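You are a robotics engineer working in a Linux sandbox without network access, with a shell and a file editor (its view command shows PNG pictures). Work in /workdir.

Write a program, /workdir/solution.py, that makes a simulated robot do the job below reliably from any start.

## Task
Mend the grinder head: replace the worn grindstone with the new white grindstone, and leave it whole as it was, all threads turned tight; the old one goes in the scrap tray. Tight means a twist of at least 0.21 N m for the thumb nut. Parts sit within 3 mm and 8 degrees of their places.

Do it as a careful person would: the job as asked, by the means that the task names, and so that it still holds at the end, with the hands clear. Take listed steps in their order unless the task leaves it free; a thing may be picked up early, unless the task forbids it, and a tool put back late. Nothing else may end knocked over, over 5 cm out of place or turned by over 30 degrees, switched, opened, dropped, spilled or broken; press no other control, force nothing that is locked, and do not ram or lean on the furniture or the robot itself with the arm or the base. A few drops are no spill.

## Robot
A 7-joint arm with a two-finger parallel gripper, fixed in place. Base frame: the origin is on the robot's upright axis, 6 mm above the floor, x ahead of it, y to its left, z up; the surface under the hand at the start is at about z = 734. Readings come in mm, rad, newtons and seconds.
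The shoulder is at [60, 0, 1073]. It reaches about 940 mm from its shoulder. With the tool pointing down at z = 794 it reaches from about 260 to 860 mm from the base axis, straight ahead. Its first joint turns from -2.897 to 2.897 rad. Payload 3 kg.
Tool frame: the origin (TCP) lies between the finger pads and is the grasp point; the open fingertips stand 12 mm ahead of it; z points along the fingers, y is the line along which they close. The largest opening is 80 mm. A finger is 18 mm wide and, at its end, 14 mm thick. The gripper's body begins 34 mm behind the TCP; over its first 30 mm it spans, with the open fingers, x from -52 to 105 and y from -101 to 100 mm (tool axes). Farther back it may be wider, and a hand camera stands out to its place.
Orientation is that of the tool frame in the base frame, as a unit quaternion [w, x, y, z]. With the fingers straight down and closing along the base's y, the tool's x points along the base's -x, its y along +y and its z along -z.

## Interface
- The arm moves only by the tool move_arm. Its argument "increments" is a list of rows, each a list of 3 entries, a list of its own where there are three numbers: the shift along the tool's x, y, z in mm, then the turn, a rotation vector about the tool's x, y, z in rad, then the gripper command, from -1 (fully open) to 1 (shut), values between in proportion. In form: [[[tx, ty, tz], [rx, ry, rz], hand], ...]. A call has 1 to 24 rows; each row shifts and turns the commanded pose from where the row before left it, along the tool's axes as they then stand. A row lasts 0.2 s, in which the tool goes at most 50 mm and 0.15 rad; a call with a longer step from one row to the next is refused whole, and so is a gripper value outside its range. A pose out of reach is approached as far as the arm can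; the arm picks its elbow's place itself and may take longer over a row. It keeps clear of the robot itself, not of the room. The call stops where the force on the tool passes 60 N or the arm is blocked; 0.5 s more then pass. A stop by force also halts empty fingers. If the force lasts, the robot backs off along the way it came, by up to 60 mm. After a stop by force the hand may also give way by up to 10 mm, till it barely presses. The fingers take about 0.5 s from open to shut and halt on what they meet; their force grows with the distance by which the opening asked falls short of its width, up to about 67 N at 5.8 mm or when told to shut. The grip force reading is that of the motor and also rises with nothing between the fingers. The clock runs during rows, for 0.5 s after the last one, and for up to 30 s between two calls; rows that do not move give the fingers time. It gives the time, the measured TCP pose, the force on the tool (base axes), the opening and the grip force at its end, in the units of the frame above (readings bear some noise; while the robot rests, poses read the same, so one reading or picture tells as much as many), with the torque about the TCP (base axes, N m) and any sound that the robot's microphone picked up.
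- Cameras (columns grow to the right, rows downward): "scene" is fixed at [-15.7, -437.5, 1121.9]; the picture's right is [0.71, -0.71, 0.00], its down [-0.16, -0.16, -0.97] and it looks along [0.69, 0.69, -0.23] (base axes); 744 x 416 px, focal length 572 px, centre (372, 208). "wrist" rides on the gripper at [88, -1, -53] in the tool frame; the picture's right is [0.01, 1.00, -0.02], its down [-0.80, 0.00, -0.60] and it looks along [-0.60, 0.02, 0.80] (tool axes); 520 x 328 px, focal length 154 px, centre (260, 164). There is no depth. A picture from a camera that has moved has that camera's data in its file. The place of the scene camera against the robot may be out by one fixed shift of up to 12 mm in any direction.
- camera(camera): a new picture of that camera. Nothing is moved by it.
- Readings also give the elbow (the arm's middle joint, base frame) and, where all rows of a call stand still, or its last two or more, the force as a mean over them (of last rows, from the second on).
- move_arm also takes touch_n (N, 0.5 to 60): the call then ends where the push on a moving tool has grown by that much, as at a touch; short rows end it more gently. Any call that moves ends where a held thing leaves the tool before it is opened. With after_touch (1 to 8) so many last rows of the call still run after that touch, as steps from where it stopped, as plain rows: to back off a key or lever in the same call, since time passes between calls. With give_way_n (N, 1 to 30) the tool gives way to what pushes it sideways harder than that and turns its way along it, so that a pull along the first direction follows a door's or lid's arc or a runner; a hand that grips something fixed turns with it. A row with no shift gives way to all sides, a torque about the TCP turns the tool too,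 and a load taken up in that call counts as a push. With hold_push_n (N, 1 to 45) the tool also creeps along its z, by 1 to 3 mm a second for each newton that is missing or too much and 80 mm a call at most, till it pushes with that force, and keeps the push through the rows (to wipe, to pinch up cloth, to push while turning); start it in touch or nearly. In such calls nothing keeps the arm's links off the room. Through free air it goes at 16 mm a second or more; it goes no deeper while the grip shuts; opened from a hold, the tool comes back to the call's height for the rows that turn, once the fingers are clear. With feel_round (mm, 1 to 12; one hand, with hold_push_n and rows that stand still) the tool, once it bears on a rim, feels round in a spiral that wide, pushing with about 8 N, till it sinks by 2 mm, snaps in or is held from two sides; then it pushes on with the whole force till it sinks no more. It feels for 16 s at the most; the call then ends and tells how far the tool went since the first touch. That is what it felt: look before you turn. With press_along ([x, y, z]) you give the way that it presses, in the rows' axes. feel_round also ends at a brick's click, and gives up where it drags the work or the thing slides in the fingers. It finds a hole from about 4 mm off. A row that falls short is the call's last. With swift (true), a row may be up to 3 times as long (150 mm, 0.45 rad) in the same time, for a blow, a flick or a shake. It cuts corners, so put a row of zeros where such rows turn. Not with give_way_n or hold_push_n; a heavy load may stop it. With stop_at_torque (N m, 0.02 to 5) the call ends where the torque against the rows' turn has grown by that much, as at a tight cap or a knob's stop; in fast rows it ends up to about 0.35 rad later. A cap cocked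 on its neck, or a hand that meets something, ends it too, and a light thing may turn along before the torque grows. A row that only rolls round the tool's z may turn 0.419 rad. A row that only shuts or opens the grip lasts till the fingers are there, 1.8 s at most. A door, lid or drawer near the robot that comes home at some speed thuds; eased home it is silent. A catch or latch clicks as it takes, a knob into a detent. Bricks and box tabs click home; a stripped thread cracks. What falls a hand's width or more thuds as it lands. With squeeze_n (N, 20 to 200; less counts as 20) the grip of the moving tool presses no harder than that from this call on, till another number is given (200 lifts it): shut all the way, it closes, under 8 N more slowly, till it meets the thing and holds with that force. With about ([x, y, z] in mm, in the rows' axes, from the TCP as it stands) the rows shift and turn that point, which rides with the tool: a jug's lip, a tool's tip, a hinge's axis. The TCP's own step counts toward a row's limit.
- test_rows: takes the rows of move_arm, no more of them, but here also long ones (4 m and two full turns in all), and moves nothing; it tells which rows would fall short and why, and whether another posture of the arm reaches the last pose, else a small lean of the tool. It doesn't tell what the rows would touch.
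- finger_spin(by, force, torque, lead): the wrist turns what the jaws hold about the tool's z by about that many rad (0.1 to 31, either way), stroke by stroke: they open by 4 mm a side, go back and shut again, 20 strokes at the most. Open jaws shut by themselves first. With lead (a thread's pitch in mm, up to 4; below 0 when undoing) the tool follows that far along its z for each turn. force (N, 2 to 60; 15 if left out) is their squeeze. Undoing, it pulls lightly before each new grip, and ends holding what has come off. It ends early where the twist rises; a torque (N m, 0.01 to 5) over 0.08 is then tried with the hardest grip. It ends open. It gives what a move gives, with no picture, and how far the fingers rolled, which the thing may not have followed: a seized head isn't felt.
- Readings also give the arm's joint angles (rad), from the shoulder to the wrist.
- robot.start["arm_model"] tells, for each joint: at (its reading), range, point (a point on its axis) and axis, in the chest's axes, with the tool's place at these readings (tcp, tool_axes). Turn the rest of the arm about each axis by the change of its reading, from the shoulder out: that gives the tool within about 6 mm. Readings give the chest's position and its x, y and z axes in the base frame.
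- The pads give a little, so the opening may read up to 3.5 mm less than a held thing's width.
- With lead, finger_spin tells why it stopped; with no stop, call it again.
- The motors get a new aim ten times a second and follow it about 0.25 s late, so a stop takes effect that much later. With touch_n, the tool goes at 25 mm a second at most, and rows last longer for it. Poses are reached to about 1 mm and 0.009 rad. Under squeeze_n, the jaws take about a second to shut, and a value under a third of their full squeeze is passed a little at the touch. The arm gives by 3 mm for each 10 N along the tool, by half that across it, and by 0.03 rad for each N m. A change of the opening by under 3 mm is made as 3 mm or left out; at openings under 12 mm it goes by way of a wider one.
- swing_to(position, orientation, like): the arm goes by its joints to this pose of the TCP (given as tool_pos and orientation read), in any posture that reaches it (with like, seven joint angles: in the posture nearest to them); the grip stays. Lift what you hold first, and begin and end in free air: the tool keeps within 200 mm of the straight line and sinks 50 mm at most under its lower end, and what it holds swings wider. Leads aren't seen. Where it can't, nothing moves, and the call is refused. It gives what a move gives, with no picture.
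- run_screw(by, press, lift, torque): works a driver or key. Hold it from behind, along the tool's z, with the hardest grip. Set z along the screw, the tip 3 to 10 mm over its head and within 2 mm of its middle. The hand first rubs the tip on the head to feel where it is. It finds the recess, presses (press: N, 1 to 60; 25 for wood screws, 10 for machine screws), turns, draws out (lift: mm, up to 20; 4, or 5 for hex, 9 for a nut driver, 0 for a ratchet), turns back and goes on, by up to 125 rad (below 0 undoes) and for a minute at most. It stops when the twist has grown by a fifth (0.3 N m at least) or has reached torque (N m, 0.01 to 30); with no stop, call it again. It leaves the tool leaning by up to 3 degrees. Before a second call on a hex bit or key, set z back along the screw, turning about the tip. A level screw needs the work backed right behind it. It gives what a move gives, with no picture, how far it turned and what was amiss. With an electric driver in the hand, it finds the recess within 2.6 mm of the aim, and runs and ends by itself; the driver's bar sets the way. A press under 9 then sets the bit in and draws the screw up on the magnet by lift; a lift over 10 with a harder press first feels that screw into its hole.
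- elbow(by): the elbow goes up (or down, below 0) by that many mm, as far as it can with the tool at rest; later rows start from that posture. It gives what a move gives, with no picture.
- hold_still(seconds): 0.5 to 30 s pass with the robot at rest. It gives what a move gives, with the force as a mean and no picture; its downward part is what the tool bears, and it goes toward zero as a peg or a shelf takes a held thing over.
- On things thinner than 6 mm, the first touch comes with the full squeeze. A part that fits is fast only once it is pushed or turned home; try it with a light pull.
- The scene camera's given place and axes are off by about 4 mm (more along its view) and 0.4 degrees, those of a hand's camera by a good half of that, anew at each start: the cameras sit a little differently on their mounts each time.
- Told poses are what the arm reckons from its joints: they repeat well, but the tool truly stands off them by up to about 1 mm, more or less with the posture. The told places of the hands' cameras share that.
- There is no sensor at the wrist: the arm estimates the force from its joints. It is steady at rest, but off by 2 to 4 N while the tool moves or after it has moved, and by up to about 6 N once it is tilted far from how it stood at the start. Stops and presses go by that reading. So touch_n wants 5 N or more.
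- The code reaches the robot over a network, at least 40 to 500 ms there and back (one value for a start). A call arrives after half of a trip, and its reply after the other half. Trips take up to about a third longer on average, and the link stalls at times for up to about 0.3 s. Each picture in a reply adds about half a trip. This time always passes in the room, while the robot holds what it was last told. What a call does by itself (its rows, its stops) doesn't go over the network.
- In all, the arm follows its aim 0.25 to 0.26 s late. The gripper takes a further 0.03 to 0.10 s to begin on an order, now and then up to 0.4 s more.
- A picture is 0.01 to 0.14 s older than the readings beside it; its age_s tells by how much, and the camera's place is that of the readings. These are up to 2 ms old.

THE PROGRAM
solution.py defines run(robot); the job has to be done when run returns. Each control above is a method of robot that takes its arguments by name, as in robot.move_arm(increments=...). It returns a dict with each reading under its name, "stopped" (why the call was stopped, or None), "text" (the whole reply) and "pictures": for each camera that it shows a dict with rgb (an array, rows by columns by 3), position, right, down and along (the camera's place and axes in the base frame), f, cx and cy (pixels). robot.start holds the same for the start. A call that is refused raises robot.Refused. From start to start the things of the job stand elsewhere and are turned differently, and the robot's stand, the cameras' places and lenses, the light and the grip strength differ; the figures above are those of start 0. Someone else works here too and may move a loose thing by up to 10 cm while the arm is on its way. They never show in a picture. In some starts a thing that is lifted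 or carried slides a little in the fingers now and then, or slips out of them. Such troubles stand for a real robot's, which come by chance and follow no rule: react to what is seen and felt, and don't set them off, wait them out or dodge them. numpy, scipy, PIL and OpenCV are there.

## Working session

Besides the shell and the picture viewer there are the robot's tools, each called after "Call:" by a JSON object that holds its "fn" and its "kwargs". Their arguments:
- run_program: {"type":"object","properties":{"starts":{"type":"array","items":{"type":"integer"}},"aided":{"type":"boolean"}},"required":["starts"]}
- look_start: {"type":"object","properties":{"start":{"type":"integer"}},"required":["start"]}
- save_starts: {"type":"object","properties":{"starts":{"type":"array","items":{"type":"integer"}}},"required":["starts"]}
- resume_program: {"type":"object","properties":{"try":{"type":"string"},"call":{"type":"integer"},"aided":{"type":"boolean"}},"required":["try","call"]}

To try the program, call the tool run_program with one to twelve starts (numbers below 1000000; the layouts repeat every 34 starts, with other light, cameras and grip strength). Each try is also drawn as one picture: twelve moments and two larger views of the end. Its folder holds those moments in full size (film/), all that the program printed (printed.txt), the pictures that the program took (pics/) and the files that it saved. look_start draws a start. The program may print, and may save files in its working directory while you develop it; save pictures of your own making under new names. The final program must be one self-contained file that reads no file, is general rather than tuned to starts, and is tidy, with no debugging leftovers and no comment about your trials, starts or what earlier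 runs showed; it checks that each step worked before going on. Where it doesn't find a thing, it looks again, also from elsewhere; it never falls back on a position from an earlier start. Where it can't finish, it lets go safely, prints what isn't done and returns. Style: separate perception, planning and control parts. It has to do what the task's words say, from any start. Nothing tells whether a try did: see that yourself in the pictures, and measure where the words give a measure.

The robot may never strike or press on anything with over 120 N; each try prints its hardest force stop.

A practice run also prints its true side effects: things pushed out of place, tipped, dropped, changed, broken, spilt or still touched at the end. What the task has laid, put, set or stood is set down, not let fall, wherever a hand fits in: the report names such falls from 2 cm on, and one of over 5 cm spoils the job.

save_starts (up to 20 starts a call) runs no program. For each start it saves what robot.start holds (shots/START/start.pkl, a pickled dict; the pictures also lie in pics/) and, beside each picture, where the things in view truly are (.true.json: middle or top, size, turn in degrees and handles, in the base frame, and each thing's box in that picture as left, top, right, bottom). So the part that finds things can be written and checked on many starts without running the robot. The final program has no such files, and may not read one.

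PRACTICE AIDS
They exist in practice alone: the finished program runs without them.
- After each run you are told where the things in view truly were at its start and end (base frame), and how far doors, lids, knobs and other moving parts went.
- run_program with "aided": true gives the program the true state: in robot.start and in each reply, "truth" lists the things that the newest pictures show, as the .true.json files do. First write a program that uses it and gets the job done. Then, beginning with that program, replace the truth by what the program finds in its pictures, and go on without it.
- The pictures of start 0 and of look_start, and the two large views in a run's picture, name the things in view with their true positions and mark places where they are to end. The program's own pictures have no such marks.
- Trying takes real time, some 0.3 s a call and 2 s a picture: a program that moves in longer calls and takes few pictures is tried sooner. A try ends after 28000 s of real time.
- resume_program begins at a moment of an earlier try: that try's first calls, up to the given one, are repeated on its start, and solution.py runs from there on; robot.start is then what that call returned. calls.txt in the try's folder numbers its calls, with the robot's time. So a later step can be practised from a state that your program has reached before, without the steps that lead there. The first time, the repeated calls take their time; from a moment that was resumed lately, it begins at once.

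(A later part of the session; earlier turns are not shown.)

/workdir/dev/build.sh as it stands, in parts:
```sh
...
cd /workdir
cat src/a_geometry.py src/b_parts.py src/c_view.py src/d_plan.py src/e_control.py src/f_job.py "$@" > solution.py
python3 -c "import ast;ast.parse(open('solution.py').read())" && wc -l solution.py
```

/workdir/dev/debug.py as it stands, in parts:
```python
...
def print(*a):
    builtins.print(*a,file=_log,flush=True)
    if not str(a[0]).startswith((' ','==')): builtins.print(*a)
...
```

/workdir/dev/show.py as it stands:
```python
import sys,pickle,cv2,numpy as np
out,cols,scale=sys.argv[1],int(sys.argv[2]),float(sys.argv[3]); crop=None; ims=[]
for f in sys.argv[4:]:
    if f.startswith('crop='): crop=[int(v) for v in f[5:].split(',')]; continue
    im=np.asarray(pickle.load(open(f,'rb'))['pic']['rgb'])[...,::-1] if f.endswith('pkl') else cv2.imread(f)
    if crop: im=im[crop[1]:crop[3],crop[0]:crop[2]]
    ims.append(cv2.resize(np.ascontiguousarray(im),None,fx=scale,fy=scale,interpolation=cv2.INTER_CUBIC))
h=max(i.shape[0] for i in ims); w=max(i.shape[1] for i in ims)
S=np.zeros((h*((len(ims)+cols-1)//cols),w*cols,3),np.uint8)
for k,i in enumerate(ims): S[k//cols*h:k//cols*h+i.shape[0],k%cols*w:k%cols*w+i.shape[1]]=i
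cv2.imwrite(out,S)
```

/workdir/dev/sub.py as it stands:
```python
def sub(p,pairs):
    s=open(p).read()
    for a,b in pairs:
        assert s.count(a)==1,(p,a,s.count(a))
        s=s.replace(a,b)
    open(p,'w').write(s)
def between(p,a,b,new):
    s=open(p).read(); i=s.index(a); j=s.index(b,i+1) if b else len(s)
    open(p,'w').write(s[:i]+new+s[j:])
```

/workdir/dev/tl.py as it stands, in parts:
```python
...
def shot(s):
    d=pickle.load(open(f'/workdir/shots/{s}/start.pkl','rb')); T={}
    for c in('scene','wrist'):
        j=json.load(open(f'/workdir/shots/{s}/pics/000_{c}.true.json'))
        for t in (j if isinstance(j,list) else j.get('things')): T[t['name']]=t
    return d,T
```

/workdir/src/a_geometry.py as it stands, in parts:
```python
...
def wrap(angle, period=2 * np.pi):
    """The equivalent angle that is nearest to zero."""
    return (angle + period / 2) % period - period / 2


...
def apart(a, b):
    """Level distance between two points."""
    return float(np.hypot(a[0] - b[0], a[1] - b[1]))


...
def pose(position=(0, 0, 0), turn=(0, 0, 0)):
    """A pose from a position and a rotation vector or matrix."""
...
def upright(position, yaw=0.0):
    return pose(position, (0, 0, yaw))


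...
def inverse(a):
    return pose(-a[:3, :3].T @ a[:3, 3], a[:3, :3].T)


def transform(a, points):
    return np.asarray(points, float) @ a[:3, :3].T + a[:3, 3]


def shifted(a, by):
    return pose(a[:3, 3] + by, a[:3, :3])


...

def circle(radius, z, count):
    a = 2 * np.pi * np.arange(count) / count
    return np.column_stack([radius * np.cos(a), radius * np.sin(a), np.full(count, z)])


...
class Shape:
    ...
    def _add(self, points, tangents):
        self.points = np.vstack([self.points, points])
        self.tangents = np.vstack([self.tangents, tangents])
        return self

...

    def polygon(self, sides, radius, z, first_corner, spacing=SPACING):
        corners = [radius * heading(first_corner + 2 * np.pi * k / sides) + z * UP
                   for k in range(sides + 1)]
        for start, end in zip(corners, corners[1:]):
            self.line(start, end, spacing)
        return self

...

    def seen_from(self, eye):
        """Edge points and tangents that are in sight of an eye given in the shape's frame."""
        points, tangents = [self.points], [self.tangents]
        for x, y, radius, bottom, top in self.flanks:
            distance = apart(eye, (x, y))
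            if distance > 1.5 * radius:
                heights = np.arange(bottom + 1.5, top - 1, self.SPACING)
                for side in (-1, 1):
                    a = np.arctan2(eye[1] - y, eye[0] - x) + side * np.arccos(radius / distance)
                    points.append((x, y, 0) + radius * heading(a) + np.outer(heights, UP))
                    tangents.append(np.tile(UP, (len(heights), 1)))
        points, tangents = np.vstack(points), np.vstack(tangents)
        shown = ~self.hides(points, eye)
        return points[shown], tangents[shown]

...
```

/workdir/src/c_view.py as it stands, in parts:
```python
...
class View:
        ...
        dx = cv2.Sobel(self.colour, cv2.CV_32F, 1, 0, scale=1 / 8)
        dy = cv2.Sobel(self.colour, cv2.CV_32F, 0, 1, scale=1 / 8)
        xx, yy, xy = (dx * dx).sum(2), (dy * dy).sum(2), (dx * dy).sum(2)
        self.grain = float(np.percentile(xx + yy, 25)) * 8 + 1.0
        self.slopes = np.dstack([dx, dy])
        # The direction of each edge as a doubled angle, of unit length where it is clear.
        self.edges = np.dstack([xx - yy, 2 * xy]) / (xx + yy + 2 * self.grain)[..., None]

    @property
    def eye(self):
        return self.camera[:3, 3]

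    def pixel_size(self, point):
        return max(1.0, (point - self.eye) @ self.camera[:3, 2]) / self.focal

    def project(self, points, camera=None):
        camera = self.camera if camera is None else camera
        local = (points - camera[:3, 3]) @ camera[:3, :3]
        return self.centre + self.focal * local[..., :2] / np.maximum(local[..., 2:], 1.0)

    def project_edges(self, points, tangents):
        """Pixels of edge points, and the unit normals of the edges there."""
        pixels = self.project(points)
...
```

View /workdir/start0/pics/000_scene.png

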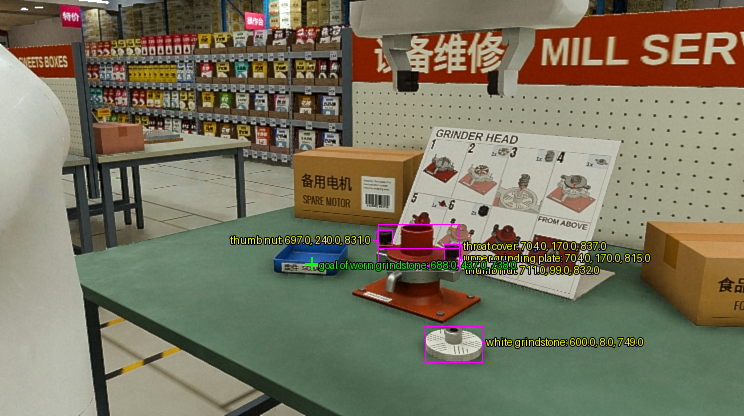

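```bash
cd /workdir && cat > dev/t10.py <<'E'
exec(open('/workdir/dev/tl.py').read())
np.set_printoptions(suppress=True,precision=0,linewidth=200)
d,T=shot(0)
for n,t in T.items(): print(n,{k:v for k,v in t.items() if k!='name'})
print(d.keys())
import os
for s in sorted(int(x) for x in os.listdir('shots')):
    d,T=shot(s)
    c=T.get('throat cover')
    if not c: print(s,'no cover');continue
    b=np.arctan2(c['centre'][1],c['centre'][0]-60)
    yaw=np.radians(c['yaw']); yaw=b-np.pi/2+wrap(yaw-(b-np.pi/2),np.pi)
    H=inverse(upright(c['centre'],yaw))
    print(s,c['centre'],round(np.degrees(yaw)),round(np.degrees(b)),{n[:6]:transform(H,t['centre'])[:2].round().astype(int).tolist() for n,t in T.items() if 'centre' in t and n[:5] not in('thumb','throa','upper','worn ','auger')})
E
python3 dev/t10.py; python3 dev/show.py pics/t.png 3 1.2 runs/018_start{4,5,6,10,11,17}/v001.pkl runs/018_start{4,5,6}/v002.pkl
```

```text
white grindstone {'centre': [600.0, 8.0, 749.0], 'size': [80.0, 80.0, 29.0], 'yaw': 161.0, 'tilt': 0, 'foot_top_z': [734.0, 763.0], 'box': [294, 158, 318, 177]}
upper grinding plate {'centre': [704.0, 170.0, 815.0], 'size': [164.0, 103.0, 30.0], 'yaw': -84.0, 'tilt': 0, 'foot_top_z': [800.0, 830.0], 'box': [327, 191, 374, 204]}
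throat cover {'centre': [704.0, 170.0, 837.0], 'size': [164.0, 103.0, 50.0], 'yaw': -84.0, 'tilt': 0, 'foot_top_z': [813.0, 862.0], 'box': [329, 193, 375, 220]}
thumb nut {'centre': [711.0, 99.0, 832.0], 'size': [30.0, 30.0, 21.0], 'yaw': -29.0, 'tilt': 0, 'foot_top_z': [821.0, 843.0]}
millhead scrap {'top': [688.0, 437.0, 738.0], 'size': [121.0, 121.0], 'yaw': -54.0}
dict_keys(['stopped', 'text', 'clock', 'tool_pos', 'orientation', 'force', 'moment', 'finger_gap', 'grasp_force', 'joint angles', 'elbow', 'chest position', 'chest axes', 'pictures', 'arm_model'])
0 [704.0, 170.0, 837.0] -84 15 {'white ': [150, -120]}
1 [804.0, 18.0, 841.0] -94 1 {'white ': [38, -173]}
2 [498.0, 650.0, 834.0] -40 56 {'white ': [194, -123], 'feed a': [0, 0]}
3 [559.0, 575.0, 848.0] -51 49 {'white ': [212, -104], 'feed a': [0, 0]}
4 [457.0, 528.0, 841.0] -41 53 {'white ': [-41, -146], 'feed a': [0, 0]}
5 [409.0, 619.0, 843.0] -42 61 {'white ': [209, -5], 'feed a': [0, 0]}
6 [619.0, 488.0, 838.0] -51 41 {'white ': [135, -110], 'scrap ': [-217, -83]}
7 [338.0, 566.0, 842.0] -47 64 {'white ': [-163, 40]}
8 [575.0, 500.0, 847.0] -50 44 {'white ': [110, -147]}
9 [622.0, 491.0, 856.0] -50 41 {'white ': [227, -23], 'feed a': [0, 0]}
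10 [504.0, 554.0, 849.0] -43 51 {'white ': [255, -101], 'feed a': [0, 0]}
11 [531.0, 510.0, 848.0] -50 47 {'white ': [155, -189], 'feed a': [0, 0]}
12 [559.0, 426.0, 840.0] -50 40 {'white ': [226, -7], 'feed a': [0, 0]}
13 [570.0, 601.0, 850.0] -44 50 {'white ': [167, -115], 'scrap ': [-188, -130]}
14 [478.0, 532.0, 841.0] -43 52 {'white ': [-192, 18], 'feed a': [0, 0], 'scrap ': [174, 47]}
15 [495.0, 489.0, 844.0] -52 48 {'white ': [76, -279], 'feed a': [0, 0]}
16 [537.0, 595.0, 834.0] -51 51 {'white ': [196, -90], 'feed a': [0, 0]}
17 [529.0, 436.0, 850.0] -50 43 {'white ': [123, -193], 'feed a': [0, 0], 'scrap ': [-56, -168]}
18 [420.0, 574.0, 850.0] -41 58 {'white ': [186, -33], 'feed a': [0, 0]}
19 [539.0, 584.0, 836.0] -43 51 {'white ': [149, -159]}
20 [554.0, 608.0, 852.0] -41 51 {'white ': [74, -172]}
21 [583.0, 538.0, 837.0] -48 46 {'white ': [168, -7]}
22 [559.0, 590.0, 842.0] -45 50 {'white ': [175, -204], 'scrap ': [-189, -93]}
23 [482.0, 588.0, 847.0] -48 54 {'white ': [240, -19], 'feed a': [0, 0]}
24 [419.0, 660.0, 839.0] -40 61 {'white ': [203, -75]}
25 [580.0, 495.0, 843.0] -48 44 {'white ': [198, -72], 'feed a': [0, 0], 'scrap ': [-148, -136]}
26 [425.0, 651.0, 837.0] -40 61 {'white ': [183, -92]}
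27 [347.0, 583.0, 839.0] -2 64 {'white ': [136, -178], 'feed a': [0, 0], 'scrap ': [-205, 68]}
28 [565.0, 532.0, 837.0] -49 46 {'white ': [88, -120], 'feed a': [0, 0]}
29 [501.0, 547.0, 838.0] -45 51 {'white ': [231, -71], 'feed a': [0, 0]}
30 [491.0, 574.0, 843.0] -44 53 {'white ': [256, -21], 'scrap ': [-213, -88]}
31 [411.0, 659.0, 842.0] -43 62 {'white ': [205, -161]}
32 [524.0, 498.0, 837.0] -50 47 {'white ': [198, -169]}
33 [372.0, 653.0, 850.0] -39 64 {'white ': [81, -139], 'feed a': [0, 0]}
```

View /workdir/pics/t.png

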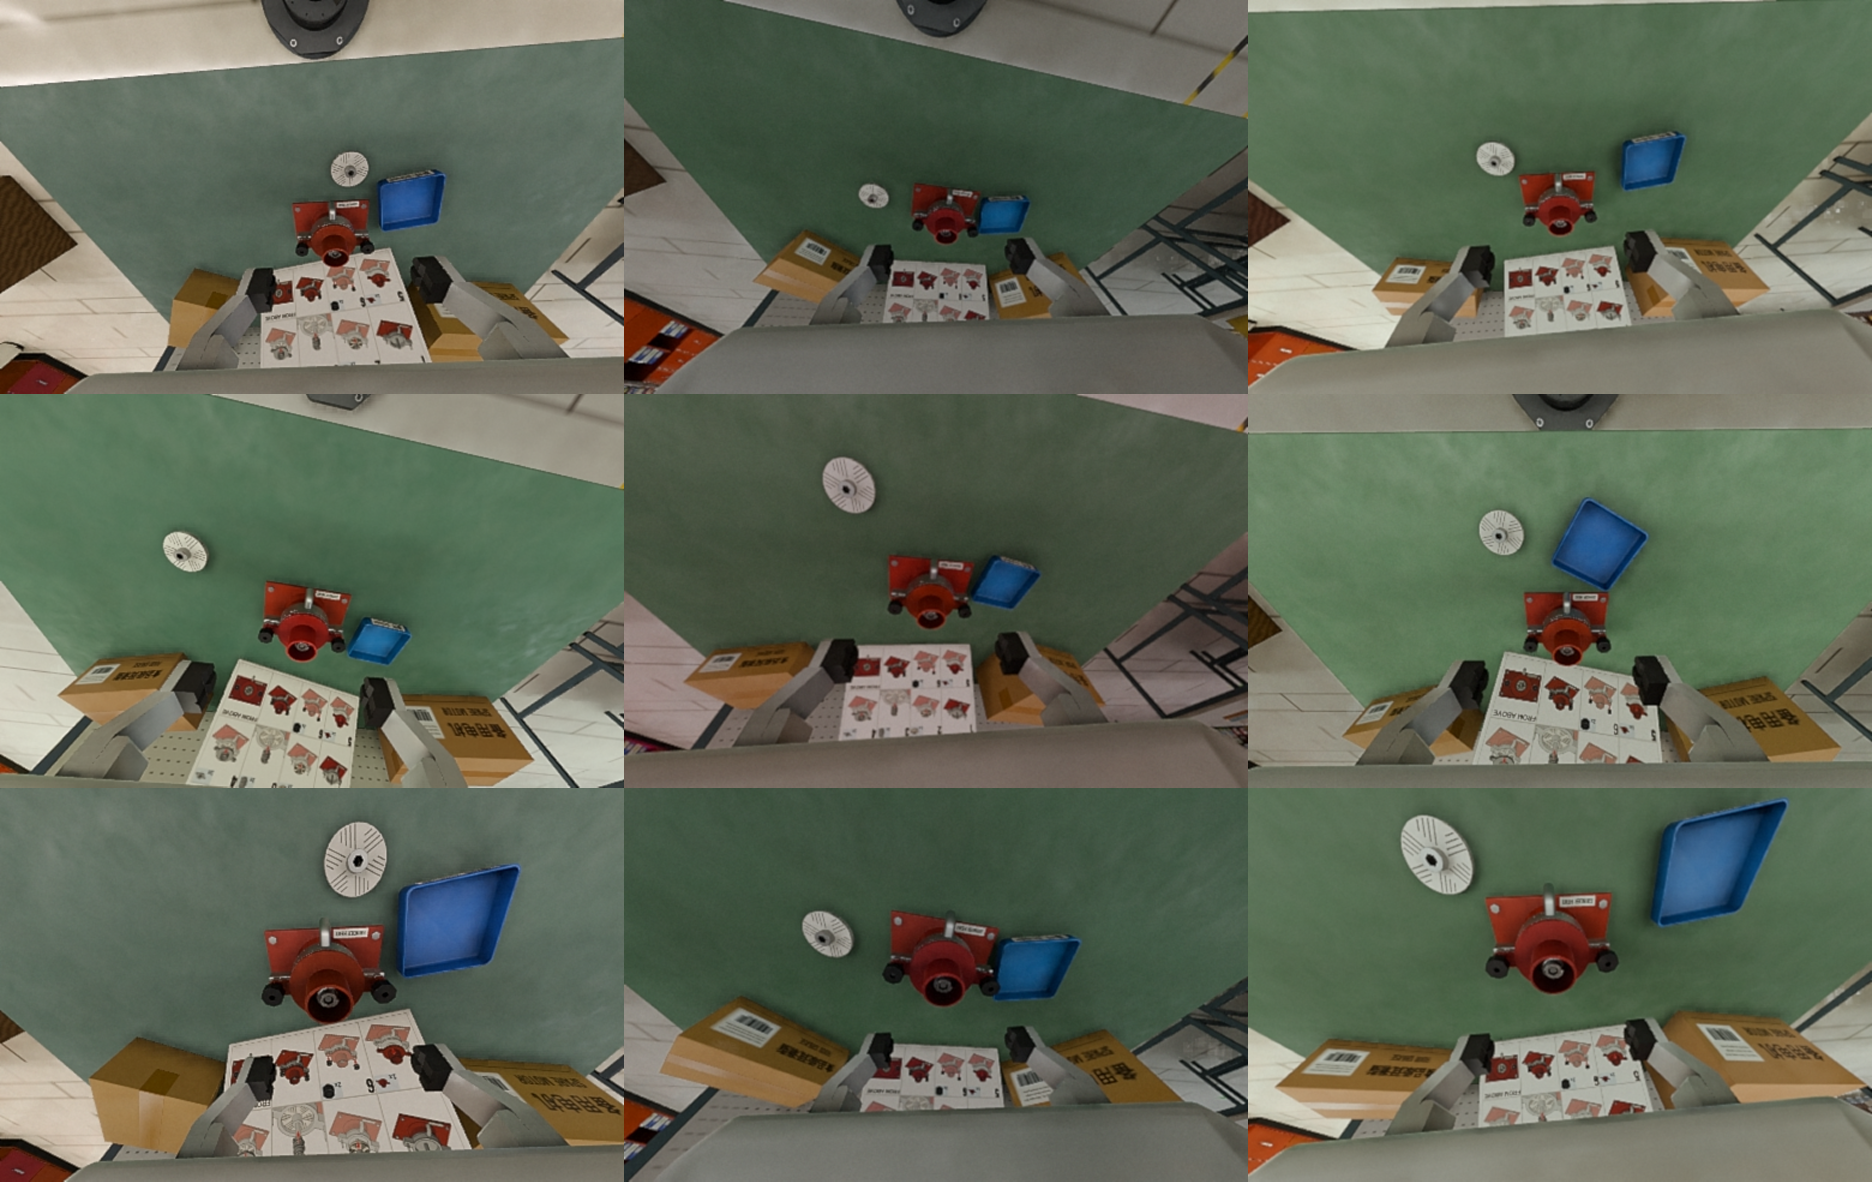

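```bash
cd /workdir && grep -h -B2 -A1 "SETBACK carry\|left the tool\|leaves the tool" runs/01[3-9]*/log.txt | cut -c1-260 | head -60; grep -c SLID runs/01[3-9]*/log.txt; cat dev/t8.py; cp -r src src_old
```

```text
  #94 t198.5 draw_off n3 p[463.8, 566.0, 862.5] y-176.7 F[0.2, 0.7, -0.3] Mz-0.09 g29.4/51.0 
== park(right thumb nut) call 94
  #95 t201.6 set_down n23 p[389.3, 477.6, 921.2] y99.0 F[-1.2, 0.3, 0.1] Mz-0.05 g0.0/34.4 stopped in row 14: the held thing left the tool; the commanded pose is now the measured one
!! SETBACK set_down(right thumb nut) the arm was stopped on its way
--
  #169 t356.3 pick_from_table n2 p[240.0, 504.9, 783.4] y46.7 F[0.0, -1.1, -2.7] Mz0.09 g47.9/46.9 
== slide_on(upper plate) call 169
  #170 t359.6 carry n14 p[469.4, 548.1, 902.1] y46.3 F[0.3, 0.9, -0.9] Mz0.11 g0.0/36.2 stopped in row 12: the held thing left the tool; the commanded pose is now the measured one
!! SETBACK carry(upper plate) the arm was stopped on its way
== recover(upper plate) call 170
--
  #131 t261.2 draw_off n8 p[529.9, 509.4, 890.5] y40.0 F[1.0, -0.9, -5.1] Mz-0.13 g28.5/60.9
== park(auger) call 131
  #132 t263.7 carry n14 p[586.1, 305.7, 899.5] y40.0 F[1.2, 1.3, -2.0] Mz-0.04 g0.0/46.4 heard: thud | | stopped in row 9: the held thing left the tool; the commanded pose is now the measured one
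!! SETBACK carry(auger) the arm was stopped on its way
== recover(auger) call 132
--
  #114 t246.1 draw_off n12 p[457.6, 528.0, 885.3] y49.2 F[-0.2, -0.9, -4.2] Mz0.04 g47.7/66.2
== park(upper plate) call 114
  #115 t250.1 carry n16 p[656.4, 298.4, 801.7] y49.2 F[0.3, -0.5, 0.3] Mz-0.06 g0.0/50.5 | stopped in row 16: the held thing left the tool; the commanded pose is now the measured one
!! SETBACK carry(upper plate) the arm was stopped on its way
== recover(upper plate) call 115
--
  #163 t338.0 pick_from_table n2 p[278.9, 350.0, 774.4] y33.8 F[-0.7, -0.2, -0.9] Mz-0.13 g28.4/66.4
== slide_on(auger) call 163
  #164 t341.0 carry n14 p[435.0, 504.8, 890.3] y47.2 F[-0.9, -0.7, -0.2] Mz0.05 g0.0/48.3 | stopped in row 12: the held thing left the tool; the commanded pose is now the measured one
!! SETBACK carry(auger) the arm was stopped on its way
== recover(auger) call 164
runs/015_start16/log.txt:0
runs/015_start2/log.txt:0
runs/015_start5/log.txt:0
runs/015_start9/log.txt:0
runs/016_start1/log.txt:0
runs/016_start3/log.txt:0
runs/016_start7/log.txt:0
runs/016_start8/log.txt:0
runs/017_start7/log.txt:0
runs/018_start10/log.txt:4
runs/018_start11/log.txt:4
runs/018_start12/log.txt:4
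runs/018_start14/log.txt:4
runs/018_start15/log.txt:5
runs/018_start16/log.txt:3
runs/018_start17/log.txt:3
runs/018_start18/log.txt:4
runs/018_start4/log.txt:4
runs/018_start5/log.txt:4
runs/018_start6/log.txt:4
runs/018_start7/log.txt:5
runs/019_start11/log.txt:0
runs/019_start17/log.txt:0
runs/019_start4/log.txt:0
exec(open('dev/tl.py').read())
import re
cases=[]
def true_scale(run):
    v=pickle.load(open(f'{run}/v002.pkl','rb')); n=[t['centre'] for t in v['truth'] if t['name']=='thumb nut']; return apart(*n)/141.7
for run in sorted(glob.glob('runs/018_start*'))+['runs/016_start1','runs/016_start3','runs/016_start8']:
    L=open(f'{run}/log.txt').read()
    for m in re.finditer(r'== pick_from_table\(auger\)[^=]*',L,re.S):
        n=re.findall(r'picture (v\d+)',m.group(0))[-3:]
        if len(n)<3 or 'SETBACK' in m.group(0): continue
        vs=[load(f'{run}/{k}.pkl') for k in n]
        th=[t for t in vs[1].d['things'] if t['name']=='auger'][0]
        t=[t for t in vs[1].truth if t['name']=='feed auger'][0]
        cases.append((run,vs,lifted_to(th['place'],t['foot_top_z'][0]),true_scale(run),t))
def shape(r,hx,h=34.6): return Shape().polygon(6,hx,h,np.pi/2,1).arc(r,h).arc(r,0).solid(r,0,h).solid(13,6,30)
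for r,hx,h in ((10.8,6.6,34.6),(10.2,6.6,34.6),(10,6.6,34.6),(9.8,6.6,34.6),(9.6,6.6,34.6),(9.9,6.8,34.6),(9.9,7.0,34.6),(9.9,6.4,34.6),(9.9,6.8,34),(9.9,6.8,35.2)):
    S=shape(r,hx,h); q=[];dz=[];dy=[];ims=[]
    for run,vs,P,k,t in cases:
        g=best_place(vs[1],S,k,[P],np.outer(np.arange(-4,4.1,.5),UP),.5)
        f=fit_shape(vs[:2],S,g,k,(2,2,1.5,0,0,.1),reaches=(2,2,1.5,1.5,1.5)); q.append(f.quality); dz.append(f.place[2,3]-P[2,3])
        B=turned_by_bore(vs[:2],f.place,k); dy.append([np.degrees(wrap(yaw_of(X)-np.radians(t['yaw']),np.pi/3)) for X in (f.place,B,turned_by_bore(vs[1:2],f.place,k))])
    print(r,hx,h,np.mean(q).round(3),np.min(q).round(2),'dz',np.mean(dz).round(2),np.std(dz).round(2),'yaw',np.mean(dy,0).round(1),np.abs(dy).max(0).round(1))
print([(np.round(np.array(t['size'])/k,1).tolist()) for *_,k,t in cases])
```

```bash
cd /workdir && cat > dev/edit1.py <<'E'
exec(open('dev/sub.py').read())
sub('src/a_geometry.py',[
('''def circle(radius, z, count):''','''def turned_about(a, point, turn):
    """A pose after a turn about a point, both given in the base frame."""
    return pose(point, turn) @ shifted(a, -np.asarray(point))


def spun(a, count):
    """So many poses that differ from a by even turns about its own z axis."""
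    return [a @ upright((0, 0, 0), 2 * np.pi * k / count) for k in range(count)]


def all_tilts(step):
    """Poses whose z axes point every way, about a step apart."""
    return [turn @ pose(turn=(tilt, 0, 0)) for tilt in np.linspace(0, np.pi, int(np.pi / step) + 1)
            for turn in spun(np.eye(4), int(2 * np.pi * np.sin(tilt) / step) + 1)]


def circle(radius, z, count):'''),
('''    def polygon(self''','''    def helix(self, radius, bottom, top, turns):
        a = 2 * np.pi * turns * np.linspace(0, 1, int(2 * np.pi * abs(turns) * radius / self.SPACING))
        climb = (top - bottom) / a[-1]
        return self._add(
            np.column_stack([radius * np.cos(a), radius * np.sin(a), bottom + climb * a]),
            np.column_stack([-np.sin(a), np.cos(a), climb / radius + 0 * a]))

    def polygon(self'''),
('''    def seen_from(self, eye):''','''    @property
    def hull(self):
        """Points on the rims of the cylinders."""
        return np.vstack([circle(radius, z, 24) + (x, y, 0)
                          for x, y, radius, *ends in self.solids for z in ends])

    def seen_from(self, eye):'''),
])
E
python3 dev/edit1.py
python3 dev/show.py pics/t.png 3 1.2 runs/018_start11/v01{2,3,4,5,6}.pkl runs/018_start10/v02{5,6,7,8}.pkl; grep -A12 "recover(auger" runs/018_start11/log.txt | cut -c1-400 | head -30
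```

```text
== recover(auger) call 132
  #133 t264.6 recover n1 p[586.2, 305.5, 899.5] y40.0 F[1.3, 1.7, -2.3] Mz0.0 g44.6/0.1
  #134 t265.4 recover n1 p[585.9, 305.5, 917.7] y40.0 F[0.5, 0.1, -1.5] Mz0.08 g44.6/0.1
== search(auger) call 134
  #135 t266.7 search n3 p[560.0, 290.5, 942.8] y30.4 F[0.8, 1.5, -3.8] Mz-0.03 g44.6/0.0
  #136 picture v012 ['search']
   ALL [('white gri', [486.0, 270.0, 759.0], 0), ('feed auge', [518.0, 379.0, 759.0], 90), ('upper gri', [215.0, 551.0, 759.0], 0), ('throat co', [365.0, 387.0, 769.0], 0), ('thumb nut', [324.0, 505.0, 755.0], 0), ('thumb nut', [599.0, 316.0, 755.0], 0), ('worn grin', [530.0, 510.0, 813.0], 0), ('scrap tra', [401.0, 637.0, 760.0], 0)]
   sightings [(0.74, 485, 269), (0.3, 527, 609), (0.29, 369, 383)]
   spot auger False [586.02 305.62 742.93] yaw -50.1 tilt 0.0 moved 0.0
     T thumb nut [599.0, 316.0, 755.0] -60.0 0 [744.0, 765.0]
  #137 t271.0 search n6 p[373.6, 371.1, 1043.7] y49.9 F[-0.4, 1.0, -3.4] Mz0.09 g44.6/0.0
  #138 picture v013 ['search']
   ALL [('white gri', [486.0, 270.0, 759.0], 0), ('feed auge', [518.0, 379.0, 759.0], 90), ('upper gri', [215.0, 551.0, 759.0], 0), ('throat co', [365.0, 387.0, 769.0], 0), ('thumb nut', [324.0, 505.0, 755.0], 0), ('thumb nut', [599.0, 316.0, 755.0], 0), ('worn grin', [530.0, 510.0, 813.0], 0), ('scrap tra', [401.0, 637.0, 760.0], 0)]
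```

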